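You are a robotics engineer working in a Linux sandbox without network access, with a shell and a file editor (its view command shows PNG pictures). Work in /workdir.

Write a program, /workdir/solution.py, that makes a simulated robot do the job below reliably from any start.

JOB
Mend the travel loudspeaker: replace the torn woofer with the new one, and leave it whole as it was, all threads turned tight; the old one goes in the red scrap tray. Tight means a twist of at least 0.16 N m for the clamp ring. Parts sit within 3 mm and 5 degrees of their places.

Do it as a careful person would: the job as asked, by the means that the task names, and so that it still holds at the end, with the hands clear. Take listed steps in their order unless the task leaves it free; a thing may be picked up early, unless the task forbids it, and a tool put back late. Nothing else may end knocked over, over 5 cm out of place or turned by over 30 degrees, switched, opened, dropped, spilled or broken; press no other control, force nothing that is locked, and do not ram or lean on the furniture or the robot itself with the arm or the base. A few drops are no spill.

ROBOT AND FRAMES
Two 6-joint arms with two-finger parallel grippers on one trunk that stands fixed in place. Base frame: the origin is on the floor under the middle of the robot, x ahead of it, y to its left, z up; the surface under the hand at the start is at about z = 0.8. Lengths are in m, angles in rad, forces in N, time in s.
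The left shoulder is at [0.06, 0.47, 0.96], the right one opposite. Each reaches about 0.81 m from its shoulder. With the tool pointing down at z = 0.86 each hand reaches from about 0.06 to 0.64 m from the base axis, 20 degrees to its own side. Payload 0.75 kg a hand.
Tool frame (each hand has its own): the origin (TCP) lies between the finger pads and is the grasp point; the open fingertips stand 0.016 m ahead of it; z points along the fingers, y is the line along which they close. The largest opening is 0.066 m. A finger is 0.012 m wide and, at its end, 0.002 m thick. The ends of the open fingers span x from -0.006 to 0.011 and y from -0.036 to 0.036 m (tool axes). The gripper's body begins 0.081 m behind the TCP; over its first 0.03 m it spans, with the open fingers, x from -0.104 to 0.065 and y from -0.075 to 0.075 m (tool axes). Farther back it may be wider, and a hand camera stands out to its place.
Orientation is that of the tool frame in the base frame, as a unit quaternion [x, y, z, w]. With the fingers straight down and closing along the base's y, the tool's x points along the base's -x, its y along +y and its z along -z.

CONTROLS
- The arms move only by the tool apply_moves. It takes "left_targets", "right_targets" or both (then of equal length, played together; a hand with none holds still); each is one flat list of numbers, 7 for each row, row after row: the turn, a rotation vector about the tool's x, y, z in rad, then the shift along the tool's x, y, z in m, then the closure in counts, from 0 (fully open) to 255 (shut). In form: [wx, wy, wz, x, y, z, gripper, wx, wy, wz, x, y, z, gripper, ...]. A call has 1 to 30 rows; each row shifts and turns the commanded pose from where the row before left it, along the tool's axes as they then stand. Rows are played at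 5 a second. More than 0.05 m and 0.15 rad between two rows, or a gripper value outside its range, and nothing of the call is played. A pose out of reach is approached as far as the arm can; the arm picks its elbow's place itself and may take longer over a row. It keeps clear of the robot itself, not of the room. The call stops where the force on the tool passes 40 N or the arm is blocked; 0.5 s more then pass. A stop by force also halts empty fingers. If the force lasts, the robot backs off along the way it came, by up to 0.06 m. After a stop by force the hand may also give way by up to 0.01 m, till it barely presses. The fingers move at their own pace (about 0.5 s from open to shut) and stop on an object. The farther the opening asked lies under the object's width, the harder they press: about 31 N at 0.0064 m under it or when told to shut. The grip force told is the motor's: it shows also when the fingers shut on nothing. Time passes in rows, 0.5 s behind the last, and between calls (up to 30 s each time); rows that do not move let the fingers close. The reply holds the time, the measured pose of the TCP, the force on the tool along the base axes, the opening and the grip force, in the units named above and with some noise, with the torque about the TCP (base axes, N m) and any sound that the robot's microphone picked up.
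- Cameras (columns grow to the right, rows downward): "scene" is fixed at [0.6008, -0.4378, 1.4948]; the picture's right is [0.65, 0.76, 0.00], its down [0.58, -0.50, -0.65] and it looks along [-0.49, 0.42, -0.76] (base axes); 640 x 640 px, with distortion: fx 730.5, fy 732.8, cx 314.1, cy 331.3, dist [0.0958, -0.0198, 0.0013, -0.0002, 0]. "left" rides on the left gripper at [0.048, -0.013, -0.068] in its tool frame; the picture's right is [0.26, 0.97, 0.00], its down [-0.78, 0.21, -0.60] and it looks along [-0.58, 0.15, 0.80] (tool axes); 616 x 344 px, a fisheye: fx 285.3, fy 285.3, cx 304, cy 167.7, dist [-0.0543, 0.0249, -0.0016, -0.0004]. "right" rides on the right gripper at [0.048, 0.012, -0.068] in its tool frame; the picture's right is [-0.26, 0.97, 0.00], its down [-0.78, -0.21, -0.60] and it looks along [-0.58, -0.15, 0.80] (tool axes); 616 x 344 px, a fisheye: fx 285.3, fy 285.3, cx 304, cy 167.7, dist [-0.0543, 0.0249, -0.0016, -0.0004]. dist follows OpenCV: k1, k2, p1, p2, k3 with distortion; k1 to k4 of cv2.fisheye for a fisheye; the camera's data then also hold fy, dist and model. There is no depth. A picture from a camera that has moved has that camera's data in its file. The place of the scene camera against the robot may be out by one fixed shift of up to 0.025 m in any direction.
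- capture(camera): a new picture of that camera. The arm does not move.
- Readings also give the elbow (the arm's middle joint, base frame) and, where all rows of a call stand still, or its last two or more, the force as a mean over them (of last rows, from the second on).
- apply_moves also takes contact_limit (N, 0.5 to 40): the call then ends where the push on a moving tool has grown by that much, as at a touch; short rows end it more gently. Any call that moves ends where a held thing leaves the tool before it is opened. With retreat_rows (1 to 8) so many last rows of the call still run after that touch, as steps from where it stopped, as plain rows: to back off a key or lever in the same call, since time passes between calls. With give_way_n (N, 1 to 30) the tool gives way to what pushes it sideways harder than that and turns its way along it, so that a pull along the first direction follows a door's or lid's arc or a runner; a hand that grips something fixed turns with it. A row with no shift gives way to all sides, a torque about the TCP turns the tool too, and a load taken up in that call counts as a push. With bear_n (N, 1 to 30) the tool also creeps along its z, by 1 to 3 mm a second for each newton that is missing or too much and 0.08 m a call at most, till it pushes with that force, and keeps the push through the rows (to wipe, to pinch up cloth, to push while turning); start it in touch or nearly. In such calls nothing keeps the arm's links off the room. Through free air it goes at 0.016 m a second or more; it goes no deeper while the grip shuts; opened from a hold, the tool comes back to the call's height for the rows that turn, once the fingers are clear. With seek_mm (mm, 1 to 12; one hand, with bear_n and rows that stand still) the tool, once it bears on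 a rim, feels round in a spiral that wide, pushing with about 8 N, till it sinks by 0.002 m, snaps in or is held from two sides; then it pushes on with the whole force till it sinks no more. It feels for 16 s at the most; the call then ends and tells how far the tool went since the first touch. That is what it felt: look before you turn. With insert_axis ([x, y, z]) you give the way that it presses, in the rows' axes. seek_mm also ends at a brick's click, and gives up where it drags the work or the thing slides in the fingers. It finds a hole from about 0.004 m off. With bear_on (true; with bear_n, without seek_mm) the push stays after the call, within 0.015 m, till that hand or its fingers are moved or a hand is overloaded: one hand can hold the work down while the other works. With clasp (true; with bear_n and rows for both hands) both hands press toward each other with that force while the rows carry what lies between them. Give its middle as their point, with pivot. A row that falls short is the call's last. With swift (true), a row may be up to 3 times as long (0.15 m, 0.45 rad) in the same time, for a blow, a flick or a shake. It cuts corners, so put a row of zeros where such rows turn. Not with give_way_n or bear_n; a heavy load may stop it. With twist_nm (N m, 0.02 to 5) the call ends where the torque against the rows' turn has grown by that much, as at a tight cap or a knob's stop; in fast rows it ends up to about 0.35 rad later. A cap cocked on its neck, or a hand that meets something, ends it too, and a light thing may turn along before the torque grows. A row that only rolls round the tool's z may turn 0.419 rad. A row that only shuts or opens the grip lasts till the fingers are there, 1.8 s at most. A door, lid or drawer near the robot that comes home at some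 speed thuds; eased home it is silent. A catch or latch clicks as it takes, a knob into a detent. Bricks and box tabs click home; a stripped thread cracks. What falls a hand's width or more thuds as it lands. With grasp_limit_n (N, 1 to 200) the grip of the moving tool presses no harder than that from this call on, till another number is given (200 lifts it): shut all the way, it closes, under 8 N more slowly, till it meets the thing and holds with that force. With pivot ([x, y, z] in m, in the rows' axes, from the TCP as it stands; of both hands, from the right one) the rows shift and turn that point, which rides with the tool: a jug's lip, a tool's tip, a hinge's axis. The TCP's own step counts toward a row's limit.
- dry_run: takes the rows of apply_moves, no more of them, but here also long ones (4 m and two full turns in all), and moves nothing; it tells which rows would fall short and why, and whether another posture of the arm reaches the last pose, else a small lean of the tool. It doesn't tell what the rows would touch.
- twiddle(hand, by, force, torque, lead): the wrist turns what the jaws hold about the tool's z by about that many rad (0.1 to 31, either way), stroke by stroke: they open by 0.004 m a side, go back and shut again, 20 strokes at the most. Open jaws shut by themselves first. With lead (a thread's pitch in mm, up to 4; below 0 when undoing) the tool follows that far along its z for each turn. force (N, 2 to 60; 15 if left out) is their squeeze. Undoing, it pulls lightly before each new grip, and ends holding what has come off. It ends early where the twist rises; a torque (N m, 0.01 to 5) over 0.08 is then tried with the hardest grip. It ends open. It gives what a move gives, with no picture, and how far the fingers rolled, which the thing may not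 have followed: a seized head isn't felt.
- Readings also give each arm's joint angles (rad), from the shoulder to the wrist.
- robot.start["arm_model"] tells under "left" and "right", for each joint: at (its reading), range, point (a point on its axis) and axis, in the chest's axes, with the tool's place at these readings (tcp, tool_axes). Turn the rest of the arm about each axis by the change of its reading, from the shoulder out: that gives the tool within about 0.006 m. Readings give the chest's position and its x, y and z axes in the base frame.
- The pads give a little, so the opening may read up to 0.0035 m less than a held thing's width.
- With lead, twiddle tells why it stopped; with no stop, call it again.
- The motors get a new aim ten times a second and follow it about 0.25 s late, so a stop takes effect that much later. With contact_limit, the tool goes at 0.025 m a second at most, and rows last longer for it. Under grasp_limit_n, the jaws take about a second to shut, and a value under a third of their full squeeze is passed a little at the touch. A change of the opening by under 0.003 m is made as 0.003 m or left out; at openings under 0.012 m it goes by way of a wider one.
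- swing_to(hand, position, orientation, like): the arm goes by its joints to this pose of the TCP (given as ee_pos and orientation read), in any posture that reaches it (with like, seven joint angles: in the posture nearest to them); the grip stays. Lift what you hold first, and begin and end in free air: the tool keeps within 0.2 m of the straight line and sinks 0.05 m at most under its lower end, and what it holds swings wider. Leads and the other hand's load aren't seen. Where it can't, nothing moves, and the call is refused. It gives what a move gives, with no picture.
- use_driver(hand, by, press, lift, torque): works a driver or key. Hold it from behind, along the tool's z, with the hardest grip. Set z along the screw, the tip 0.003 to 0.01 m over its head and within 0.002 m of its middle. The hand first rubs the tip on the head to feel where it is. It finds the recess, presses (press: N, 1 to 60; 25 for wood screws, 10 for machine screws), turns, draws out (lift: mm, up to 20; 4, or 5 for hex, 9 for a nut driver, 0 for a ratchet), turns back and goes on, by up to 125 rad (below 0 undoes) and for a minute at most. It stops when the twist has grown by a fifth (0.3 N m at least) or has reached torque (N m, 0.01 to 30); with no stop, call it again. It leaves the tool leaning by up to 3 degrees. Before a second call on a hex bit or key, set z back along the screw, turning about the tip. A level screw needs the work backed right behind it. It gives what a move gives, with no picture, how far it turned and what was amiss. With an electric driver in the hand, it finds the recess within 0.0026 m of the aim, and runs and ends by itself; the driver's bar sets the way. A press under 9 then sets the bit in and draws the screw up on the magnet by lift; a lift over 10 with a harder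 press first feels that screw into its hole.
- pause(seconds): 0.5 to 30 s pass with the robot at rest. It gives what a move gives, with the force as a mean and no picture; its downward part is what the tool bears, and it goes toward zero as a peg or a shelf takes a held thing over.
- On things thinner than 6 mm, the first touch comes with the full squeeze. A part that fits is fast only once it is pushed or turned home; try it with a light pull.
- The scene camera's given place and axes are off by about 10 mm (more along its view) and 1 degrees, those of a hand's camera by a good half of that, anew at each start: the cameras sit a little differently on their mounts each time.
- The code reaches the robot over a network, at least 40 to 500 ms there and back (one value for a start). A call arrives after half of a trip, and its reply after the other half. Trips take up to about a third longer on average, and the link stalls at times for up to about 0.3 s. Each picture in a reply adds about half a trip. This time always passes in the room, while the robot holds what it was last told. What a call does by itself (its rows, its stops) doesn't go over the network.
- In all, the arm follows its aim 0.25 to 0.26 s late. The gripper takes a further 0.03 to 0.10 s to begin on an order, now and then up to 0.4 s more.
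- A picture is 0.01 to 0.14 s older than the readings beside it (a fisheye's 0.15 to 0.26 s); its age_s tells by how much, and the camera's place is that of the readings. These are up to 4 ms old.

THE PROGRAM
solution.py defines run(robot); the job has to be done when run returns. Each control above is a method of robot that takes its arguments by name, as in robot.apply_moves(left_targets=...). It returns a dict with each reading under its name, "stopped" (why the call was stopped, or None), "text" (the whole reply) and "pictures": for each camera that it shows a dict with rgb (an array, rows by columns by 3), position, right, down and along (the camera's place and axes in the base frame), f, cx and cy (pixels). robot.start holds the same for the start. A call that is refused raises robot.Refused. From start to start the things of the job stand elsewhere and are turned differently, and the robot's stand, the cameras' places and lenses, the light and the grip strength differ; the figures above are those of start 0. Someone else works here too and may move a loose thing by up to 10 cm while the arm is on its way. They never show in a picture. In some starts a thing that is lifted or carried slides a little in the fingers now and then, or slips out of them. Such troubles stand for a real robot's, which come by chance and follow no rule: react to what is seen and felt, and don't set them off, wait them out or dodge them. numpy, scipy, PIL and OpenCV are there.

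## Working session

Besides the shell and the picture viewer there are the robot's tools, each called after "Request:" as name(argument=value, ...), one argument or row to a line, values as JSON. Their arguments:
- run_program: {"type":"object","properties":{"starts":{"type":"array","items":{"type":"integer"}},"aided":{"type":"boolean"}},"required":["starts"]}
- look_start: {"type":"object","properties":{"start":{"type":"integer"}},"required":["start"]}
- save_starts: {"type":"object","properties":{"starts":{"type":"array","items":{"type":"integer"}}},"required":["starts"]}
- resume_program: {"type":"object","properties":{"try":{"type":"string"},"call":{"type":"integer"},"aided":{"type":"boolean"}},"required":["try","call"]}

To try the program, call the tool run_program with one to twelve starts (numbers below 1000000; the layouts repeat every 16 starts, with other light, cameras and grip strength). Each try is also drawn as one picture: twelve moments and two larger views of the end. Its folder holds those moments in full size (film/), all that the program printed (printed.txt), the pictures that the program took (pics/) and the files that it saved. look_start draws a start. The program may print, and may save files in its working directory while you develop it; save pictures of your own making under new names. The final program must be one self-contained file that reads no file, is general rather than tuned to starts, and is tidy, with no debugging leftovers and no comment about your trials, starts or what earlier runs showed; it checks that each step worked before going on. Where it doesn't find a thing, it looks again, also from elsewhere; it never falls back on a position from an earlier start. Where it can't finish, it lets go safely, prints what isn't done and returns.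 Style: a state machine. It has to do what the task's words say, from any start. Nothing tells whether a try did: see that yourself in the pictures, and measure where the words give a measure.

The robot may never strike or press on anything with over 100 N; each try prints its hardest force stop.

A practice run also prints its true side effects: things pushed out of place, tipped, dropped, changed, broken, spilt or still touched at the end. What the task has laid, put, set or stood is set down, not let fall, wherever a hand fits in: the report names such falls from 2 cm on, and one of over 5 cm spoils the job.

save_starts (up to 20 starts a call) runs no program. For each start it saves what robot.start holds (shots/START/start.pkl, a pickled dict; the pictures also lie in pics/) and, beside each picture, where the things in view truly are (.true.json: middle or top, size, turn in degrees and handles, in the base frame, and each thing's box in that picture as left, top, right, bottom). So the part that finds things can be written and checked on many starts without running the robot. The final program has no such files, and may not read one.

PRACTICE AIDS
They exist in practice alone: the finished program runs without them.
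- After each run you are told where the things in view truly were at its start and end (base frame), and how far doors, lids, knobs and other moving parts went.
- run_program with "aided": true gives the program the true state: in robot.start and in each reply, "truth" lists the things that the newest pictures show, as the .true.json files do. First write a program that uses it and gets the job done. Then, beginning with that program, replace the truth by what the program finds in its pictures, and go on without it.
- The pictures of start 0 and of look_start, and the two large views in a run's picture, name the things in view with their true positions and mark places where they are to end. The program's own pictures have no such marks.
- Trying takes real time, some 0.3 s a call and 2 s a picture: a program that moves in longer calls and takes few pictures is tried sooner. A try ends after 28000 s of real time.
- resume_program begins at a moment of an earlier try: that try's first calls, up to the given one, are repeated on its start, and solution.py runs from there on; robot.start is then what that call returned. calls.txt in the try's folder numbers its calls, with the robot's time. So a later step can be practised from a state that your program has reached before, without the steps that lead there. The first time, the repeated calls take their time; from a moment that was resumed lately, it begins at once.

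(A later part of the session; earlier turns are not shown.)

```bash
cd /workdir; cat dev/src/30_things.py dev/src/40_arm.py
```

```text
# ---------------------------------------------------------------- the loudspeaker's case
# Its frame stands on the bench under the woofer's axis, with x toward the label.

CASE_ENDS = (-0.035, 0.097)
CASE_HALF_WIDTH = 0.031
CASE_CORNER = 0.0092
CASE_TOP = 0.042
CASE_BEVEL = 0.0018
CASE_FOOT = 0.005
LABEL = (0.035, 0.093, -0.008, 0.026)
CASE_MIDDLE = X * 0.031


def rounded_rim(x0, x1, half_width, corner):
    """Points round a rectangle with rounded corners, and their outward normals."""
    x0, x1, y = x0 + corner, x1 - corner, half_width - corner
    corners = np.array([[x1, y, 0], [x0, y, 0], [x0, -y, 0], [x1, -y, 0]])
    cores, normals = [], []
    for index in range(4):
        first, last = corners[index], corners[(index + 1) % 4]
        for share in np.linspace(0, 1, 8)[1:-1]:
            cores.append(first)
            normals.append(about_z((index + share) * np.pi / 2)[:, 0])
        for share in np.linspace(0, 1, int(np.linalg.norm(last - first) / 0.0024)):
            cores.append(first + share * (last - first))
            normals.append(about_z((index + 1) * np.pi / 2)[:, 0])
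    return np.array(cores) + np.array(normals) * corner, np.array(normals)


def label_rim():
    x0, x1, y0, y1 = LABEL
    corners = np.array([[x1, y1, CASE_TOP], [x0, y1, CASE_TOP], [x0, y0, CASE_TOP], [x1, y0, CASE_TOP]])
    points, normals = [], []
    for index, count in enumerate((30, 18, 30, 18)):
        first, last = corners[index], corners[(index + 1) % 4]
        points.append(first + np.linspace(0.06, 0.94, count)[:, None] * (last - first))
        normals.append(np.tile(np.cross(Z, unit(last - first)), (count, 1)))
    return np.concatenate(points), np.concatenate(normals)


def case_outline(screens=()):
    """The case's silhouette and its label's border, less what the cylinders in `screens` hide."""
    rim, rim_normals = rounded_rim(*CASE_ENDS, CASE_HALF_WIDTH, CASE_CORNER)
    label, label_normals = label_rim()

    def outline(view, frame):
        eye = apply(inverse(frame), view.frame[:3, 3])
        aside = ((eye - rim) * rim_normals).sum(1)
        slope = np.arctan2(np.maximum(-aside, 0), eye[2] - CASE_TOP)[:, None]
        top = rim + Z * CASE_TOP + CASE_BEVEL * ((np.cos(slope) - 1) * rim_normals + (np.sin(slope) - 1) * Z)
        points = np.r_[np.where(aside[:, None] > 0, rim + Z * CASE_FOOT, top), label]
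        normals = np.r_[rim_normals, label_normals]
        hidden = behind(eye, points, pose(), 0.031, CASE_TOP + 0.002, 0.065)
        for screen, radius, low, high in screens:
            hidden |= behind(eye, points, inverse(frame) @ screen, radius, low, high)
        points, normals = points[~hidden], normals[~hidden]
        return [Contour(points, np.cross(Z, normals), normals, view.colour[..., 0], view.teal, view.pale)]
    return outline


def turned_about(frame, point, yaw):
    return frame @ pose(point) @ flat_pose(0, 0, 0, yaw) @ pose(-point)


def search_case(view, guess, reach, height, yaw, screens=()):
    """Find the case within about `reach`, `height` (m) and `yaw` (rad) of the guess."""
    outline = case_outline(screens)
    frames = [turned_about(guess, CASE_MIDDLE, angle) for angle in span(yaw, 0.09)]
    shifts = grid(span(reach, 0.005), span(reach, 0.005), span(height, 0.012))
    frame = search_outline(view, frames, outline, shifts, 0.004)
    frames = [turned_about(frame, CASE_MIDDLE, angle) for angle in span(0.06, 0.03)]
    shifts = grid(span(0.006, 0.0015), span(0.006, 0.0015), span(min(height, 0.008), 0.004))
    return search_outline(view, frames, outline, shifts, 0.0018)


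def find_case(view, screens=()):
    """The case anywhere in the picture, from its teal patches."""
    patches = cv2.morphologyEx((view.teal > 0.5).astype(np.uint8), cv2.MORPH_CLOSE, np.ones((7, 7)))
    _, _, stats, centres = cv2.connectedComponentsWithStats(patches)
    found = []
    for index in 1 + np.argsort(-stats[1:, cv2.CC_STAT_AREA])[:5]:
        place = view.on_level(centres[index], TABLE + 0.03)
        if stats[index, cv2.CC_STAT_AREA] < 150 or not in_work_area(place):
            continue
        guess = flat_pose(*place[:2], TABLE) @ pose(-CASE_MIDDLE)
        start = search_case(view, guess, 0.04, 0.0, np.pi, screens)
        seen = fit_outline(view, start, case_outline(screens), spread(0.02, 0.02, 1.5, 8))
        if seen and seen.support >= 70:
            found.append(seen)
    return max(found, key=lambda seen: seen.support, default=None)


def in_work_area(place):
    return 0.12 < place[0] < 0.75 and abs(place[1]) < 0.55


# ---------------------------------------------------------------- the loose parts
# Their frames stand at the middle of their top face.

@dataclass(frozen=True)
class Part:
    name: str
    radius: float
    height: float
    seat: float = 0.0       # the height of its top over the bench, when it is in its place
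    grip: float = 0.0       # how far below its top the fingertips take it


GRILLE = Part("grille", 0.029, 0.0205, 0.0625, 0.0165)
RING = Part("clamp ring", 0.0255, 0.016, 0.059, 0.012)
TORN = Part("torn woofer", 0.02, 0.025, 0.056, 0.0055)
NEW = Part("new woofer", 0.02, 0.025, 0.056, 0.0065)
TRAY = Part("scrap tray", 0.05, 0.024)
SPEAKER = Part("loudspeaker", 0.066, CASE_TOP)
NECK = Part("neck", 0.022, 0.006, 0.048, 0.0045)
TRAY_FLOOR = 0.004
THREAD_LENGTH = 0.0045
THREAD_PITCH = 0.0015
ROUND = circle(72)


def facing(view, frame, points, normals):
    """Which points of an upright wall face the camera."""
    return ((apply(inverse(frame), view.frame[:3, 3]) - points) * normals).sum(1) > 0


def wall_outline(view, frame, rim, normals, depth, *images):
    """A wall's silhouette: its top edge on the far side, its foot on the near side."""
    points = rim - Z * depth * facing(view, frame, rim, normals)[:, None]
    return Contour(points, np.cross(Z, normals), normals, *images)


def circle_outline(radius, depth, *images, normals=ROUND):
    return Contour(normals * radius - Z * depth, np.cross(Z, normals), normals, *images)


def ring_outline(view, frame):
    contours = [wall_outline(view, frame, ROUND * RING.radius, ROUND, 0.015, -view.warmth, view.orange, 1 - view.orange)]
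    near = facing(view, frame, ROUND * 0.0172, ROUND)
    if near.any():
        contours.append(circle_outline(0.0172, 0.0, view.warmth, 1 - view.orange, view.orange, normals=ROUND[near]))
    return contours


def new_outline(view, frame):
    return [circle_outline(0.014, 0.0015, -view.warmth, view.yellow, 1 - view.yellow)]


def torn_outline(view, frame):
    return [circle_outline(0.0168, 0.0005, -view.shade, view.neutral, ramp(view.grey, 0.36, 0.26), 0.15)]


def tray_outline(view, frame):
    rim, normals = rounded_rim(-TRAY.radius, TRAY.radius, TRAY.radius, 0.008)
    return [wall_outline(view, frame, rim, normals, TRAY.height - 0.002, -view.warmth, view.red, 1 - view.red)]


OUTLINES = {RING: ring_outline, NEW: new_outline, TORN: torn_outline, TRAY: tray_outline}


def see_part(view, part, guess, reach, height=0.001, tilt=1.0):
    """The part within `reach` of the guess, at about its height (m) and tilt (degrees); or None."""
    if part is GRILLE:
        return see_grille(view, guess, reach)
    outline, start = OUTLINES[part], guess
    turns, fine = (span(np.pi / 4, 0.13), 0.003) if part is TRAY else ([0.0], 0.0015)
    for wide, step, width in ((reach, 2.4 * fine, 1.4 * fine), (min(reach, 0.006), 0.8 * fine, fine)):
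        shifts = grid(span(wide, step), span(wide, step), span(2 * height, 0.005) if height > 0.002 else [0.0])
        shifts = shifts[view.shows(view.pixels(start[:3, 3] + shifts), -20)]
        if not len(shifts):
            return None
        start = search_outline(view, [start @ flat_pose(0, 0, 0, yaw) for yaw in turns], outline, shifts, width)
        turns = np.array(turns)[abs(np.array(turns)) < 0.01]
    best = None
    for shift in np.r_[[0 * X], circle(4) * 0.003]:
        frame = shifted(start, shift)
        seen = fit_outline(view, frame, outline, spread(0.01, height, tilt, 10), prior=pose([*frame[:2, 3], guess[2, 3]], frame[:3, :3]))
        if seen and (not best or seen.support > best.support):
            best = seen
        if best and best.share > 0.8:
            break
    return best if best and best.support >= 36 and best.share > 0.55 else None


def spot_part(view, part, height):
    """Sightings of the part anywhere in the picture, standing upright with its top at that height."""
    if part is GRILLE:
        blue = view.colour[..., 2]
        marks = cv2.blur(cv2.morphologyEx(blue, cv2.MORPH_BLACKHAT, np.ones((7, 7))) * view.neutral, (15, 15)) > 0.07
    elif part is TORN:
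        marks = cv2.morphologyEx(view.grey, cv2.MORPH_BLACKHAT, np.ones((81, 81))) * view.neutral > 0.3
    else:
        marks = {RING: view.orange, NEW: view.yellow, TRAY: view.red}[part] > 0.5
    _, _, stats, centres = cv2.connectedComponentsWithStats(marks.astype(np.uint8))
    found = []
    for index in 1 + np.argsort(-stats[1:, cv2.CC_STAT_AREA])[:12]:
        place = view.on_level(centres[index], height)
        size = (part.radius * view.focal[0] / np.linalg.norm(place - view.frame[:3, 3])) ** 2 * np.pi
        if in_work_area(place) and 0.12 < stats[index, cv2.CC_STAT_AREA] / size < 3:
            found.append(see_part(view, part, pose(place), 0.8 * part.radius))
    return sorted(filter(None, found), key=lambda seen: -seen.support)


# ---------------------------------------------------------------- the grille's holes

HOLE_PITCH = 0.0042
HOLE_REACH = 5.8
SIXTH = np.exp(1j * np.pi / 3)
LATTICE = grid(np.arange(-14, 15), np.arange(-14, 15)) @ [1, SIXTH]


def dark_spots(view):
    blue = view.rgb[..., 2]
    around = cv2.morphologyEx(blue, cv2.MORPH_CLOSE, cv2.getStructuringElement(cv2.MORPH_ELLIPSE, (11, 11)))
    depth = ndimage.gaussian_filter((around - blue) / (around + 12), 0.5)
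    peaks = np.argwhere((depth == ndimage.maximum_filter(depth, 5)) & (depth > 0.22))
    spots, window = peaks[:, ::-1].astype(float), grid(span(3, 0.5), span(3, 0.5))
    window = window[np.linalg.norm(window, axis=1) <= 3]
    for _ in range(4):
        values = sample(depth, spots[:, None] + window)
        weight = np.clip(values - 0.5 * values.max(1, keepdims=True), 1e-9, None)
        spots += weight @ window / weight.sum(1, keepdims=True)
    return spots[view.shows(spots, 4)]


def number_holes(places):
    """Lattice coordinates of spots given as complex places, and which spots lie on the lattice."""
    steps = places[:, None] - places
    close = (abs(steps) > 0.55 * HOLE_PITCH) & (abs(steps) < 1.4 * HOLE_PITCH)
    order = (close * (steps / (abs(steps) + 1e-9)) ** 6).sum(1)
    order = (abs(steps) < 2.5 * HOLE_PITCH) @ order
    seed = abs(order).argmax()
    if abs(order[seed]) < 25:
        return None
    near = abs(steps[seed]) < 2.5 * HOLE_PITCH
    guess = (places - places[seed]) / (abs(steps)[near][close[near]].mean() * np.exp(1j * np.angle(order[seed]) / 6))
    x, y = guess.real, guess.imag
    for radius in (1.9, 3.2, 5, 8, 12):
        numbers = LATTICE[abs(guess[:, None] - LATTICE).argmin(1)]
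        good = (abs(guess - numbers) < 0.28) & (abs(numbers) < radius)
        terms = np.stack([x * 0 + 1, x, y] + ([x * x, x * y, y * y] if radius > 4 else []), 1)
        guess = terms @ np.linalg.lstsq(terms[good], numbers[good], rcond=None)[0]
    good = (abs(guess - numbers) < 0.2) & ((close & good).sum(1) >= 2)
    counts = (abs(numbers[good, None] - LATTICE) < HOLE_REACH).sum(0)
    if np.sort(counts)[-2] > counts.max() - 2:
        return None
    numbers = numbers - LATTICE[counts.argmax()]
    return numbers, good & (abs(numbers) < HOLE_REACH)


def see_grille(view, guess, reach=0.025):
    """The grille's pose from its holes, at the one of its six equal turns nearest the guess."""
    spots = dark_spots(view)
    back = inverse(guess)
    eye, rays = apply(back, view.frame[:3, 3]), view.rays(spots) @ back[:3, :3].T
    places = (eye + rays * eye[2] / np.maximum(-rays[:, 2:], 1e-3))[:, :2] @ [1, 1j]
    near = abs(places) < HOLE_REACH * HOLE_PITCH + reach
    numbered = number_holes(places[near]) if near.sum() >= 40 else None
    if numbered is None:
        return None
    numbers, good = numbered
    numbers, places, spots = numbers[good], places[near][good], spots[near][good]
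    scale, middle = np.polyfit(numbers, places, 1)
    numbers = numbers * np.exp(1j * (np.angle(scale) - wrap(np.angle(scale), np.pi / 3))) * HOLE_PITCH
    holes = np.repeat(np.c_[numbers.real, numbers.imag, np.zeros(len(numbers))], 2, axis=0)
    frame = guess @ flat_pose(middle.real, middle.imag, 0, wrap(np.angle(scale), np.pi / 3))
    for cutoff in (40, 4, 1.2):
        frame, covariance, miss = adjust(view, frame, frame, spread(1, 1, 90, 90), apply(frame, holes),
                                         np.tile(np.eye(2), (len(spots), 1)), np.repeat(spots, 2, axis=0), cutoff, 0.0)
    support = int((np.linalg.norm(miss.reshape(-1, 2), axis=1) < 0.7).sum())
    return Sighting(frame, covariance / 16, support, support / 121) if support >= 50 else None


# ---------------------------------------------------------------- the arms

FRICTION_BAND = np.array([2.5, 18.5, 4.5, 2.5, 4.5, 3.0]) * 1e-3   # how far a joint trails its aim
LEAST_STEP = np.array([1.5, 3.0, 2.0, 2.0, 2.0, 6.0]) * 1e-3
STIFFNESS = np.array([130.0, 150.0, 370.0, 40.0, 95.0, 40.0])      # N m per rad
WRIST_ROLL = np.eye(6)[5]
WIDEST = 0.066


class Trouble(Exception):
    """A step did not work; the job goes on from what is then seen."""


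class Arm:
    """One arm: its readings, the error of those readings, and moves that allow for joint friction."""

    def __init__(self, robot, name, start):
        self.robot, self.name = robot, name
        self.side = 1 if name == "left" else -1
        self.signs = np.array([-self.side, 1, 1, -self.side, 1, -self.side])
        shoulder = np.array(start["arm_model"][name]["point"][1]) @ np.array(start["chest axes"])
        self.chain = Chain(shoulder + start["chest position"])
        self.error = np.zeros(9)        # joint offsets, then a shift of the whole arm
        self.other = None
        self.closure = 0.0
        self.heard = ""
        self.read(start)
        self.aim = self.q.copy()
        self.stated_mount = inverse(self.chain.forward(self.q)) @ View(start["pictures"][name]).frame
        self.mount = self.stated_mount

    def read(self, reply):
        self.q = np.delete(reply[self.name + "_joint angles"], 2) * self.signs
        self.refine(pose(reply[self.name + "_ee_pos"], Rotation.from_quat(reply[self.name + "_orientation"]).as_matrix()))
        self.opening = reply[self.name + "_grip_width"]
        self.force = np.array(reply[self.name + "_force"])
        self.torque = np.array(reply[self.name + "_ft_torque"])

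    def refine(self, read_tool):
        """The stated tool pose is steadier than the stated joint angles."""
        weight = np.array([1, 1, 1, 0.2, 0.2, 0.2])
        rows = self.chain.jacobian(self.q) * weight[:, None]
        miss = gap(read_tool, self.chain.forward(self.q)) * weight
        self.q = self.q + np.linalg.solve(rows.T @ rows + 1e-4 * np.eye(6), rows.T @ miss)

    def tool(self, q=None):
        """Where the tool truly is at these joint readings."""
        return shifted(self.chain.forward((self.q if q is None else q) + self.error[:6]), self.error[6:])

    def joints_for(self, tool, near=None):
        """The joint readings at which the tool truly has that pose, or None."""
        q = self.chain.solve(shifted(tool, -self.error[6:]), None if near is None else near + self.error[:6])
        return None if q is None else q - self.error[:6]

    def sag(self, q):
        lever = np.linalg.norm((self.chain.forward(q)[:3, 3] - self.chain.shoulder)[:2])
        return np.array([0, 0.047 * lever, 0.007, 0, 0, 0])

    def picture(self):
        picture = self.robot.capture(camera=self.name)["pictures"][self.name]
        self.refine(View(picture).frame @ inverse(self.stated_mount))
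        return picture

    def look(self):
        picture = self.picture()
        return View(picture, self.tool() @ self.mount)

    def command(self, method, **arguments):
        reply = getattr(self.robot, method)(**arguments)
        self.read(reply)
        self.other.read(reply)
        self.heard += str(reply.get("heard") or "")
        return reply

    def anchor(self, aim):
        """Command these joint aims outright; rows are relative, and their small errors add up."""
        aim = np.clip(aim, JOINT_LOW + 0.02, JOINT_HIGH - 0.02)
        tool = self.chain.forward(aim)
        self.command("swing_to", hand=self.name, position=tool[:3, 3].tolist(),
                     orientation=Rotation.from_matrix(tool[:3, :3]).as_quat().tolist(),
                     like=np.insert(aim * self.signs, 2, 0.0).tolist())
        self.aim = aim

    def relax(self):
        """Command the pose at which the arm is at rest where it stands."""
        self.anchor(self.q - self.sag(self.q))

    def play(self, aims, rest=0, **options):
        """Send the commanded pose through these joint aims; tells whether the twist limit ended the move."""
        aims = list(aims) + [aims[-1]] * rest
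        rows, last, ends = [], self.aim, []
        for aim in aims:
            step = gap(self.chain.forward(aim), self.chain.forward(last))
            count = int(max(np.linalg.norm(step[:3]) / 0.045, abs(aim - last).max() / 0.14, np.linalg.norm(step[3:]) / 0.14)) + 1
            if np.allclose(aim[:5], last[:5], rtol=0, atol=1e-9):
                count = int(abs(aim[5] - last[5]) / 0.3) + 1
            ends += list(np.linspace(last, aim, count + 1)[1:])
            last = aim
        for first, second in zip([self.aim] + ends, ends):
            step = inverse(self.chain.forward(first)) @ self.chain.forward(second)
            rows.append([*turn_vector(step[:3, :3]), *step[:3, 3], self.closure])
        for index in range(0, len(rows), 30):
            targets = {self.name + "_targets": np.ravel(rows[index:index + 30]).tolist()}
            reply = self.command("apply_moves", **targets, **options)
            self.aim = ends[index:index + 30][-1]
            if reply["stopped"] or "out of reach" in reply["text"]:
                self.relax()
                if "torque" in (reply["stopped"] or ""):
                    return True
                raise Trouble(f"the {self.name} arm was stopped: {reply['stopped'] or 'out of reach'}")
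        return False

    def follow(self, path, rest=0):
        """Take the joints along the path, each aimed ahead by the band in which friction holds it."""
        lead, last, aims = np.zeros(6), self.q, []
        for q in path:
            moves = abs(q - last) > LEAST_STEP
            lead, last = np.where(moves, np.sign(q - last) * FRICTION_BAND, lead), np.where(moves, q, last)
            if not aims and len(path) > 1:
                aims.append(self.q + lead - self.sag(self.q))
            aims.append(q + lead - self.sag(q))
        self.play(aims, rest)

    def line(self, tool, step=0.02, start=None):
        """Joint readings along a straight way to that pose, or None where the arm can't follow it."""
        q = self.q if start is None else start
        first = self.tool(q)
        way = gap(tool, first)
        count = int(max(np.linalg.norm(way[:3]) / step, np.linalg.norm(way[3:]) / 0.12)) + 1
        path = []
        for share in np.linspace(0, 1, count + 1)[1:]:
            q = self.joints_for(nudge(first, way * share), q)
            if joint_room(q) < 0.02:
                return None
            path.append(q)
        return path

    def move(self, tool, step=0.02, rest=0):
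        path = self.line(tool, step)
        if path is None:
            raise Trouble(f"the {self.name} arm can't reach its next pose")
        self.follow(path, rest)

    def settle(self, tool, across=0.001, height=0.0015):
        """Move to the pose and trim, with as few joints as will do, until the tool is there."""
        self.anchor(self.aim)
        self.move(tool, step=0.004, rest=1)
        allowed = np.r_[across, across, height, np.radians([0.9, 0.9, 2.0])]
        lead, last = np.zeros(6), np.zeros(6)
        for slack in np.r_[np.ones(6), np.linspace(1, 2.5, 10)]:
            miss = gap(tool, self.tool()) / allowed
            if max(np.hypot(*miss[:2]), abs(miss[2]), np.hypot(*miss[3:5]), abs(miss[5])) < slack:
                return
            step = self.trim(self.chain.jacobian(self.q + self.error[:6]) / allowed[:, None], miss)
            lead = np.where(step * last > 0, lead + 0.6 * step, 0.8 * np.sign(step) * FRICTION_BAND)
            self.play([self.q + step + lead - self.sag(self.q)], rest=1)
            last = step
        raise Trouble(f"the {self.name} hand doesn't get to its place")

    @staticmethod
    def trim(rows, miss):
        """The joint step that best makes up the miss, given that each joint it moves adds its own scatter."""
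        def outcome(used):
            step = np.zeros(6)
            step[used] = np.linalg.lstsq(rows[:, used], miss, rcond=None)[0]
            return ((rows @ step - miss) ** 2).sum() + 0.4 * ((rows * LEAST_STEP)[:, used] ** 2).sum(), step
        choices = grid(*[[False, True]] * 6)[1:]
        return min(map(outcome, choices), key=lambda found: found[0])[1]

    def set_opening(self, opening, force=200):
        self.closure = float(np.clip(255 * (1 - opening / WIDEST), 0, 255))
        self.play([self.aim], grasp_limit_n=force)

    def grip(self):
        """Shut the fingers softly, so that they centre what they meet, and then firmly."""
        self.set_opening(0.0, force=4)
        self.play([self.aim], rest=1, grasp_limit_n=200)

    def release(self):
        """Open by degrees and with a light downward push, so that nothing drops or is jolted."""
        self.push(-Z * 3)
        self.set_opening(min(self.opening + 0.004, WIDEST))
        self.set_opening(WIDEST)

    def holds(self, part):
        return self.closure > 0 and abs(self.opening + 0.0015 - 2 * part.radius) < 0.003

    def push(self, force, point=None, rest=1):
        """Make the tool, which something holds where it is, push with that force."""
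        load = self.chain.jacobian(self.q + self.error[:6], point)[:3].T @ force / STIFFNESS
        self.play([self.q - self.sag(self.q) + load], rest)

    def roll_to(self, angle):
        self.play([self.aim + WRIST_ROLL * (angle - self.q[5])], rest=1)

    def roll_friction(self):
        """The twist that the wrist reads when it rolls clockwise in free air."""
        readings = []
        for _ in range(5):
            self.play([self.aim + WRIST_ROLL * 0.03], rest=1)
            readings.append(self.torque @ -self.tool()[:3, 2])
        return max(*readings, 0.0)

    def screw(self, centre, angle, step=0.13, **options):
        """Turn the hand clockwise about the upright through `centre`, keeping up its push."""
        tool, q, aims = self.tool(), self.q, []
        for turned in np.linspace(0, angle, int(abs(angle) / step) + 2)[1:]:
            q = self.joints_for(pose(centre) @ flat_pose(0, 0, 0, -turned) @ pose(-centre) @ tool, q)
            if joint_room(q) < 0.02:
                raise Trouble(f"the {self.name} arm can't follow the turn")
            aims.append(self.aim + q - self.q)
        return self.play(aims, rest=1, **options)
```

```bash
cd /workdir; cat dev/src/45_space.py dev/src/50_cell.py
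```

```text
# ---------------------------------------------------------------- room for the hands

TIP = np.array([0.0037, 0.0, 0.016])
TIP_CORNERS = np.array([[-0.001, 0.0, 0.016], [0.0085, 0.0, 0.016]])
HEADINGS = np.radians(np.arange(0, 360, 15))


@dataclass
class Solid:
    """An upright block with rounded corners."""
    owner: object
    frame: np.ndarray
    half: tuple
    corner: float
    top: float

    def distance(self, points):
        """How far the points are from its outline, as seen from above."""
        local = apply(inverse(self.frame), points)[..., :2]
        return np.linalg.norm(np.maximum(abs(local) - self.half, 0), axis=-1) - self.corner


def hand_balls(opening, camera):
    """Balls (x, y, z, radius) that cover the hand, in the tool frame; the four near the fingertips come last."""
    half = opening / 2
    body = [(0, -0.05, -0.105, 0.032), (0, 0, -0.105, 0.036), (0, 0.05, -0.105, 0.032), (0, 0, -0.155, 0.04),
            (0, 0, -0.205, 0.042), (-0.075, 0, -0.12, 0.038), (camera[0] + 0.006, camera[1], camera[2] - 0.008, 0.018)]
    finger = [(0.002, 0.016, -0.058, 0.027), (0.002, 0.009, -0.027, 0.016), (0.003, 0.004, -0.006, 0.009),
              (0.0037, 0.001, 0.011, 0.005)]
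    return np.array(body + [(x, side * (half + y), z, r) for x, y, z, r in finger for side in (-1, 1)])


def arm_balls(arm, q, opening):
    tool, points, _ = arm.chain.links(q + arm.error[:6])
    balls = hand_balls(opening, arm.mount[:3, 3])
    links = np.r_[np.linspace(points[1], points[2], 5), np.linspace(points[2], points[3], 6)[1:-1]]
    centres = np.r_[links, apply(tool, balls[:, :3])] + arm.error[6:]
    return np.c_[centres, np.r_[np.full(len(links), 0.045), balls[:, 3]]]


def ball_gap(first, second):
    """The least gap between two sets of balls; either may be a stack of sets."""
    offsets = first[..., :, None, :] - second[..., None, :, :]
    radii = first[..., :, None, 3] + second[..., None, :, 3]
    return (np.linalg.norm(offsets[..., :3], axis=-1) - radii).min((-1, -2))


def solid_gap(balls, solids):
    gaps = [np.hypot(np.maximum(solid.distance(balls[:, :3]), 0), np.maximum(balls[:, 2] - solid.top, 0)) for solid in solids]
    return (np.min(gaps, axis=0) - balls[:, 3]).min()


def lift_needed(balls, solids, floor, margin):
    """How far the balls must rise to be above the floor, and clear of the solids by the margin."""
    lift = floor + balls[:, 3] - balls[:, 2]
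    for solid in solids:
        overlap = (balls[:, 3] + margin) ** 2 - np.maximum(solid.distance(balls[:, :3]), 0) ** 2
        lift = np.maximum(lift, np.where(overlap > 0, solid.top + np.sqrt(abs(overlap)) - balls[:, 2], 0))
    return max(lift.max(), 0.0)


def hand_axes(heading, lean):
    """Fingers down and closing level, their tips leaning toward the heading."""
    return about_z(heading) @ about_y(np.pi - lean)


def heading_of(tool):
    return np.arctan2(-tool[0, 1], tool[1, 1])


def lowest_corner(axes):
    return TIP_CORNERS[(TIP_CORNERS @ axes[2]).argmin()]


def grasp_pose(part, top, axes, across=0.003):
    """The tool's pose when it holds the part whose top is at `top`, `across` along the pads' width."""
    pad = np.array([across, 0.0, TIP[2] - part.grip / 2])
    return placed(top - Z * (part.grip + (lowest_corner(axes) - pad) @ axes[2]), axes, pad)


def posture_ok(q, margin=0.1):
    return joint_room(q) > margin and q[2] > JOINT_LOW[2] + 0.3 and q[4] > 0.3 and abs(q[3]) < 1.5


# ---------------------------------------------------------------- what is known of the arms and the bench

ERROR_SPREAD = np.r_[np.radians([2.5, 1.0, 1.5, 3.5, 3.5, 3.0]), 0.004, 0.004, 0.003]
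ROBOT_BASE = Solid(None, pose(), (0.2, 0.65), 0.0, TABLE + 0.035)
MAP_STEP = 0.004
MAP_AXES = (np.arange(0.16, 0.72, MAP_STEP), np.arange(-0.52, 0.52, MAP_STEP), [TABLE])
MAP = grid(*MAP_AXES)


class Place(Enum):
    CASE = "in the speaker"
    BENCH = "on the bench"
    TRAY = "in the tray"
    HAND = "in a hand"
    UNKNOWN = "out of sight"


class Cell:
    """Where the things are, and one Kalman filter over both arms' reading errors and the case's place."""

    def __init__(self, robot):
        self.robot = robot
        self.left, self.right = self.hands = [Hand(self, name) for name in ("left", "right")]
        self.left.other, self.right.other = self.right, self.left
        self.case = None
        self.doubt = np.diag(np.r_[ERROR_SPREAD, ERROR_SPREAD, 0.02, 0.02, 0.05] ** 2)
        self.where = dict.fromkeys((SPEAKER, NEW, TRAY), Place.UNKNOWN) | dict.fromkeys((GRILLE, RING, TORN), Place.CASE)
        self.frames = {}
        self.bare = np.zeros(len(MAP), bool)

    def case_may_have_moved(self, distance):
        self.doubt[18:, 18:] += np.diag([distance, distance, distance * 8]) ** 2

    def learn(self, arm, seen):
        """Take in a sighting of the case; returns the case's pose as that arm now places it."""
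        in_tool = inverse(arm.tool()) @ seen.frame
        first = 9 * self.hands.index(arm)
        rows = np.zeros((6, 21))
        rows[:, first:first + 6] = -arm.chain.jacobian(arm.q + arm.error[:6], seen.frame[:3, 3])
        rows[:3, first + 6:first + 9] = -np.eye(3)
        rows[[0, 1, 5], [18, 19, 20]] = 1
        noise = seen.covariance + np.diag(spread(0.0005, 0.0005, 0.2, 0.25) ** 2)
        self.doubt[first:first + 9, first:first + 9] += np.diag((0.03 * ERROR_SPREAD) ** 2)
        miss = gap(seen.frame, self.case)
        if miss @ np.linalg.solve(rows @ self.doubt @ rows.T + noise, miss) > 30:
            self.case_may_have_moved(0.1)
        total = rows @ self.doubt @ rows.T + noise
        if miss @ np.linalg.solve(total, miss) < 40:
            gain = self.doubt @ rows.T @ np.linalg.inv(total)
            change = gain @ miss
            self.doubt = self.doubt - gain @ rows @ self.doubt
            self.left.error, self.right.error = self.left.error + change[:9], self.right.error + change[9:18]
            self.case = nudge(self.case, np.array([*change[18:20], 0, 0, 0, change[20]]))
        return arm.tool() @ in_tool

    def measure_case(self, view, reach, screens=()):
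        """The best sighting of the case within about `reach` of its known place, else anywhere in the view."""
        outline = case_outline(screens)
        searched = search_case(view, self.case, reach, min(reach, 0.024), 8 * reach, screens)
        fits = [fit_outline(view, self.case, outline, spread(0.004, 0.003, 1.0, 3)),
                fit_outline(view, searched, outline, spread(0.01, 0.25 * reach, 90 * reach, 6))]
        if not any(fit and fit.share > 0.55 for fit in fits):
            fits.append(find_case(view, screens))
        seen = max(filter(None, fits), key=lambda fit: fit.support, default=None)
        if not seen or seen.support < 45 or seen.share < 0.35:
            return None
        grille = see_grille(view, seen.frame @ pose(Z * GRILLE.seat), 0.012) if self.grille_seated() else None
        if grille:
            foot = grille.frame @ pose(-Z * GRILLE.seat)
            foot = foot @ flat_pose(0, 0, 0, yaw_of(inverse(foot) @ seen.frame))
            tilt = np.degrees(np.sqrt(grille.covariance[3, 3] + grille.covariance[4, 4]))
            firm = fit_outline(view, foot, outline, spread(0.0003, 0.0003, tilt, 3), (3.5, 2.5))
            if firm and firm.support > 0.8 * seen.support:
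                return firm
        return seen

    def sight_case(self, arm, view, reach=0.012, screens=()):
        """The case's pose as measured in this view, whose own pose is brought up to date."""
        seen = self.measure_case(view, reach, screens)
        if seen is None:
            self.lose(SPEAKER)
        neck = self.learn(arm, seen) @ pose(Z * NECK.seat)
        view.frame = arm.tool() @ arm.mount
        arm.sightings += 1
        return levelled(neck) @ pose(-Z * NECK.seat)

    def scene(self):
        """A view from the scene camera, set right by the case where that shows in it."""
        view = View(self.robot.capture(camera="scene")["pictures"]["scene"])
        seen = find_case(view) if self.where[SPEAKER] is Place.BENCH else None
        if seen and np.linalg.norm(gap(self.case, seen.frame)[:3]) < 0.06:
            view.frame = shifted(view.frame, gap(self.case, seen.frame)[:3])
        return view

    def lose(self, part):
        self.where[part] = Place.UNKNOWN
        raise Trouble(f"the {part.name} is not where it was")

    def grille_seated(self):
        return self.where[GRILLE] is Place.CASE and self.where[TORN] is Place.CASE

    def outermost(self):
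        """The part that covers the others in the case."""
        return next((part for part in (GRILLE, RING, TORN, NEW) if self.where[part] is Place.CASE), NECK)

    def seat(self, part):
        return self.case @ pose(Z * part.seat)

    def frame_of(self, part):
        """Where the part was last known to be, or None."""
        if part is SPEAKER:
            return self.case
        return self.seat(part) if part is NECK or self.where[part] is Place.CASE else self.frames.get(part)

    def note(self, part, frame):
        """Keep in mind that the part stands there, on the bench or in the tray."""
        if part is SPEAKER:
            self.where[part], self.case = Place.BENCH, flat_pose(*frame[:2, 3], TABLE, yaw_of(frame))
            self.case_may_have_moved(0.02)
            return
        in_tray = part is not TRAY and self.in_tray(frame[:3, 3])
        self.where[part] = Place.TRAY if in_tray else Place.BENCH
        self.frames[part] = flat_pose(*frame[:2, 3], TABLE + part.height + TRAY_FLOOR * in_tray, yaw_of(frame))

    def notice(self, view):
        """Bring the places of the tray and the new woofer up to date, where they stand in this view."""
        for part in (TRAY, NEW):
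            if self.where[part] in (Place.BENCH, Place.UNKNOWN):
                for seen in spot_part(view, part, TABLE + part.height)[:1]:
                    self.note(part, seen.frame)

    def in_tray(self, point):
        return TRAY in self.frames and abs(apply(inverse(self.frames[TRAY]), point)[:2]).max() < TRAY.radius

    def solids(self, without=()):
        found = [ROBOT_BASE]
        if self.case is not None:
            outer = self.outermost()
            half = (np.diff(CASE_ENDS)[0] / 2 - CASE_CORNER, CASE_HALF_WIDTH - CASE_CORNER)
            found += [Solid(SPEAKER, self.case @ pose(CASE_MIDDLE), half, CASE_CORNER, TABLE + CASE_TOP + 0.002),
                      Solid(SPEAKER, self.case, (0, 0), outer.radius, TABLE + outer.seat + THREAD_LENGTH * (outer is RING))]
        for part, frame in self.frames.items():
            if part is TRAY and self.where[part] is Place.BENCH:
                found += [Solid(TRAY, frame @ flat_pose(0, 0, 0, side) @ pose(X * 0.048), (0, 0.048), 0.002, frame[2, 3])
                          for side in np.arange(4) * np.pi / 2]
            elif self.where[part] in (Place.BENCH, Place.TRAY):
                found.append(Solid(part, frame, (0, 0), part.radius, frame[2, 3]))
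        return [solid for solid in found if solid.owner not in without]

    def obstacles(self, part, frame):
        """What a hand has to keep clear of, when it holds the part there."""
        return self.solids([part, SPEAKER] if apart(frame[:3, 3], self.case[:3, 3]) < 0.02 else [part])

    def map_bench(self, view):
        """Mark as bare bench what looks bright and colourless in this view."""
        pixels = view.pixels(MAP)
        sight = MAP - view.frame[:3, 3]
        near = view.shows(pixels) & (np.linalg.norm(sight, axis=1) < 3 * view.frame[2, 3] - 3 * TABLE)
        self.bare |= near & (sample(view.smooth.min(0) * view.neutral, pixels) > 0.72)

    def bare_radius(self, bare):
        """For each place of the map, how far the bench is bare all round it."""
        bare = ndimage.binary_closing(bare.reshape(len(MAP_AXES[0]), -1))
        return ndimage.distance_transform_edt(bare).ravel() * MAP_STEP

    def free_spots(self, part, hands):
        """Places where the part can be set down for these hands, the handiest first."""
        room = np.min([solid.distance(MAP) for solid in self.solids([part])], axis=0) - part.radius
        bare = self.bare_radius(self.bare) - part.radius
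        cost = apart(MAP, self.case[:3, 3]) + 3 * np.maximum(0.035 - room, 0) + 3 * np.maximum(0.02 - bare, 0)
        for hand in hands:
            cost += 2 * np.maximum(hand.stretch(MAP) - 0.53, 0)
        cost[(room < 0.015) | (bare < 0.004)] = np.inf
        while np.isfinite(cost.min()):
            spot = MAP[cost.argmin()]
            cost[apart(MAP, spot) < 0.02] = np.inf
            if not self.in_tray(spot):
                yield pose(spot + Z * part.height)
```

```bash
cd /workdir; cat dev/src/60_hands.py
```

```text
# ---------------------------------------------------------------- the hands among the things

PARKED = np.array([0.0, -0.35, 2.0, 0.0, 1.3, 0.0])
FREE_HEIGHT = TABLE + 0.085         # an empty hand travels above everything on the near part of the bench
CARRY_HEIGHT = TABLE + 0.035        # a part is carried low, and raised only over what is in its way
LEANS = np.radians([0, -10, 10, -20, 20, -30, 30])
FULL_LEANS = np.radians([0, -15, 15, -30, 30, -45, 45])


@dataclass
class Stance:
    """A pose that a hand can take up, and how awkward it is."""
    hand: "Hand"
    tool: np.ndarray
    q: np.ndarray
    balls: np.ndarray
    cost: float


def easiest(stances):
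    return min(filter(None, stances), key=lambda stance: stance.cost, default=None)


def turns_of(frame, count=12):
    return [frame @ flat_pose(0, 0, 0, 2 * np.pi * index / count) for index in range(count)]


class Hand(Arm):
    """An arm that finds its way among the things, and takes and places them by sight."""

    def __init__(self, cell, name):
        super().__init__(cell.robot, name, cell.robot.start)
        self.cell = cell
        self.sightings = 0
        self.part = None
        self.held = None        # the held part's frame in the tool's

    def stretch(self, point):
        return apart(point, self.chain.shoulder)

    def load(self, q=None):
        return self.tool(q) @ self.held

    # ------------------------------------------------ choosing poses

    def stance(self, tool, solids, opening=WIDEST):
        q = self.joints_for(tool)
        if not (posture_ok(q) and posture_ok(self.joints_for(shifted(tool, Z * 0.035)))):
            return None
        balls = arm_balls(self, q, opening)
        room = solid_gap(balls, solids)
        slant = np.arccos(-tool[2, :3] @ unit(TIP - self.mount[:3, 3]))
        cost = (np.arccos(-tool[2, 2]) ** 2 + 0.3 * slant ** 2 + 0.1 * abs(q[3]) + 0.01 * q[5] ** 2
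                + 25 * max(0.0, 0.015 - room) + max(0.0, 0.9 - q[2]) + max(0.0, 0.6 - q[4]))
        return Stance(self, tool, q, balls, cost) if room > 0.002 else None

    def grasps(self, part, frame, leans):
        solids = self.cell.obstacles(part, frame)
        found = [self.stance(grasp_pose(part, frame[:3, 3], hand_axes(*angles)), solids) for angles in grid(HEADINGS, leans)]
        return sorted(filter(None, found), key=lambda stance: stance.cost)

    def presses(self, spot, leans, solids):
        """Stances with the shut fingertips on the spot."""
        axes = [hand_axes(*angles) for angles in grid(HEADINGS, leans)]
        return list(filter(None, [self.stance(placed(spot, each, lowest_corner(each)), solids, 0.0) for each in axes]))

    def placing(self, part, held, targets, start):
        """The easiest stance with the part, held like that, at one of the targets; the grille rather at the first."""
        solids = self.cell.obstacles(part, targets[0])
        found = [self.stance(target @ inverse(held), solids) for target in targets]
        for index, stance in enumerate(found):
            if stance:
                stance.cost += 0.03 * abs(stance.q[5] - start[5]) + 0.5 * (part is GRILLE and index > 0)
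        return easiest(found)

    # ------------------------------------------------ getting about

    def balls(self, q):
        balls = arm_balls(self, q, self.opening)
        if self.part:
            foot = circle(8) * (self.part.radius - 0.006) - Z * (self.part.height - 0.006)
            balls = np.r_[balls, np.c_[apply(self.load(q), foot), np.full(8, 0.006)]]
        return balls

    def raised(self, q, lift):
        return q - np.eye(6)[1] * lift / max(0.15, self.stretch(self.tool(q)[:3, 3]))

    def route(self, waypoints):
        """A way through the joints, raised at the shoulder over whatever lies on it."""
        path, solids = [self.q], self.cell.solids()
        for goal in waypoints:
            distance = np.linalg.norm(gap(self.tool(goal), self.tool(path[-1]))[:3])
            count = int(max((abs(goal - path[-1]) / [1, 1, 1, 1, 1, 1.2]).max() / 0.1, distance / 0.025)) + 1
            path += list(np.linspace(path[-1], goal, count + 1)[1:])
        path = np.array(path)
        high = path.copy()
        for _ in range(2):
            floor = CARRY_HEIGHT if self.part else FREE_HEIGHT
            high = np.array([self.raised(q, lift_needed(self.balls(q), solids, floor, 0.012)) for q in high])
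        high[:, 1] = path[:, 1] - ndimage.maximum_filter1d(path[:, 1] - high[:, 1], 3)
        return [*high, path[-1]]

    def gap_to_other(self, path):
        return ball_gap(np.array([self.balls(q) for q in path]), self.other.balls(self.other.q)).min()

    def travel(self, goal):
        """Through free air to these joint readings, drawn in on the way where the other hand is near."""
        if goal is None or joint_room(goal) < 0.02:
            raise Trouble(f"the {self.name} arm can't reach its next pose")
        start_in, goal_in = (q + (PARKED - q) * [0, 0.45, 0.45, 0, 0, 0] for q in (self.q, goal))
        best = (0.004, None)
        for detour in ([], [goal_in], [start_in], [start_in, goal_in]):
            path = self.route(detour + [goal])
            if self.gap_to_other(path) > best[0] + 0.002:
                best = (self.gap_to_other(path), path)
            if best[0] > 0.03:
                break
        if best[1] is None:
            raise Trouble("the hands are in each other's way")
        self.follow(best[1], rest=1)

    def hover(self, tool, height):
        self.travel(self.joints_for(shifted(tool, Z * height)))

    def rise(self, height=0.03):
        """Straight up; where the arm is too stretched for that, by the shoulder alone."""
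        self.follow(self.line(shifted(self.tool(), Z * height), 0.005) or [self.raised(self.q, height)], rest=1)

    def park(self):
        goal = np.r_[PARKED[:5], np.clip(self.q[5], -1.5, 1.5)]
        if abs(self.q - goal).max() > 0.1:
            self.travel(goal)

    # ------------------------------------------------ looking

    def viewpoints(self, point, distance):
        """Joint readings at which the camera sees the point past the fingertips, each with the view's slant."""
        camera = self.mount[:3, 3]
        sight = unit(TIP + X * 0.008 - camera)
        for angles in grid(HEADINGS, FULL_LEANS):
            axes = hand_axes(*angles)
            q = self.joints_for(placed(point, axes, camera + sight * distance))
            if posture_ok(q, 0.15) and not lift_needed(self.balls(q), [], FREE_HEIGHT, 0.0):
                yield q, np.arccos(-(axes @ sight)[2])

    def go_to_view(self, point, distance, unlike=()):
        """Bring the camera near the point, in a posture that differs from those in `unlike`; False if out of reach."""
        def cost(choice):
            q, slant = choice
            same = sum(max(0.0, 1 - np.linalg.norm((q - used) * [1, 1, 1, 1.2, 1.2, 0.6])) for used in unlike)
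            return slant ** 2 + 0.25 * abs(q - self.q).max() + 0.1 * abs(q[3]) + 3 * same

        for farther in (1.0, 1.25, 1.6, 2.0):
            choices = list(self.viewpoints(point, distance * farther))
            if choices:
                self.other.park()
                self.travel(min(choices, key=cost)[0])
                return True
        return False

    def check_load(self, view):
        """Make sure that the part is still held, and measure how it now sits in the fingers."""
        if not self.holds(self.part):
            raise Trouble(f"the {self.part.name} has slipped from the fingers")
        seen = see_part(view, self.part, self.load(), 0.008, 0.002, 3)
        if seen:
            askew = tilt_of(seen.frame) > np.radians(1.5 if self.part is GRILLE else 4)
            self.held = inverse(self.tool()) @ (seen.frame if askew else levelled(seen.frame))

    def screens(self):
        return [(self.load(), self.part.radius + 0.002, -self.part.height - 0.001, 0.001)] if self.part else []

    def sight_case(self, reach=0.012):
        """Look at the case, and at what the hand holds; returns the case's pose and the view."""
        view = self.look()
        if self.part:
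            self.check_load(view)
        return self.cell.sight_case(self, view, reach, self.screens()), view

    def sight(self, part, reach, view=None):
        """The pose of a part that stands on the bench or in the tray, or sits in the case."""
        cell = self.cell
        if cell.where[part] is Place.CASE:
            case, view = self.sight_case(reach)
            seat = case @ pose(Z * part.seat)
            seen = None if part is TORN else see_part(view, part, seat, 0.008, 0.003, 3)
            return levelled(seen.frame) if seen else seat
        view, known = view or self.look(), cell.frames[part]
        seen = see_part(view, part, known, reach, 0.002, 2) or next(iter(spot_part(view, part, known[2, 3])), None)
        if not seen:
            cell.lose(part)
        cell.note(part, seen.frame)
        return levelled(seen.frame)

    # ------------------------------------------------ taking and placing

    def touch(self, tool):
        self.settle(shifted(tool, Z * 0.008), 0.0015, 0.003)
        self.move(shifted(tool, -Z * 0.002), step=0.003, rest=1)

    def reach_for(self, part, stance):
        """Bring the open fingers round the part; returns its pose."""
        known, axes = self.cell.frame_of(part), stance.tool[:3, :3]
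        self.hover(stance.tool, part.grip + 0.025)
        frame = self.sight(part, 0.03)
        if apart(frame[:3, 3], known[:3, 3]) > 0.02:
            raise Trouble(f"the {part.name} stands elsewhere than planned for")
        self.move(shifted(grasp_pose(part, frame[:3, 3], axes), Z * (part.grip + 0.007)), rest=1)
        above, frame = frame, self.sight(part, 0.01)
        if apart(frame[:3, 3], above[:3, 3]) > 0.008:
            raise Trouble(f"the {part.name} has moved")
        self.settle(grasp_pose(part, frame[:3, 3], axes))
        return frame

    def clasp(self, part):
        self.grip()
        if not self.holds(part):
            raise Trouble(f"the fingers have not closed on the {part.name}")

    def take_up(self, part, held):
        self.part, self.held = part, held
        self.cell.where[part] = Place.HAND

    def pick(self, part, stance):
        self.other.park()
        frame = self.reach_for(part, stance)
        self.clasp(part)
        self.take_up(part, inverse(self.tool()) @ frame)
        self.rise()
        self.check_load(self.look())

    def holding_at(self, frame, height=0.0):
        """The tool's pose at which the held part is that much above the frame."""
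        return shifted(frame, Z * height) @ inverse(self.held)

    def bring_over(self, targets, height):
        """Carry the part above the easiest of the targets, which is returned."""
        stance = self.placing(self.part, self.held, targets, self.q)
        if stance is None:
            raise Trouble(f"the {self.name} arm can't bring the {self.part.name} to its place")
        self.hover(stance.tool, height)
        return stance.tool @ self.held

    def lower(self, frame, across=0.003):
        """Lower the part to the frame, and on until it bears on something."""
        self.settle(self.holding_at(frame, 0.006), across, 0.003)
        for depth in (0.006, 0.011, 0.016):
            self.move(self.holding_at(frame, -depth), step=0.003, rest=1)
            if self.load()[2, 3] > frame[2, 3] - depth + 0.0035:
                return

    def let_go(self):
        part, frame = self.part, self.load()
        self.release()
        self.part = None
        self.cell.note(part, frame)

    def put_down(self, hands, suits=lambda spot: True):
        """Set the held part down on a bare spot of the bench that is handy for these hands."""
        part, cell = self.part, self.cell
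        for spot in cell.free_spots(part, hands):
            if self.placing(part, self.held, turns_of(spot), self.q) and suits(spot):
                target = self.bring_over(turns_of(spot), CARRY_HEIGHT - TABLE)
                view = self.look()
                self.check_load(view)
                cell.notice(view)
                if min(solid.distance(spot[:3, 3]) for solid in cell.solids()) < part.radius + 0.008:
                    raise Trouble(f"the spot for the {part.name} is taken")
                self.lower(target)
                self.let_go()
                self.rise()
                return
        raise Trouble(f"there is no room to set the {part.name} down")
```

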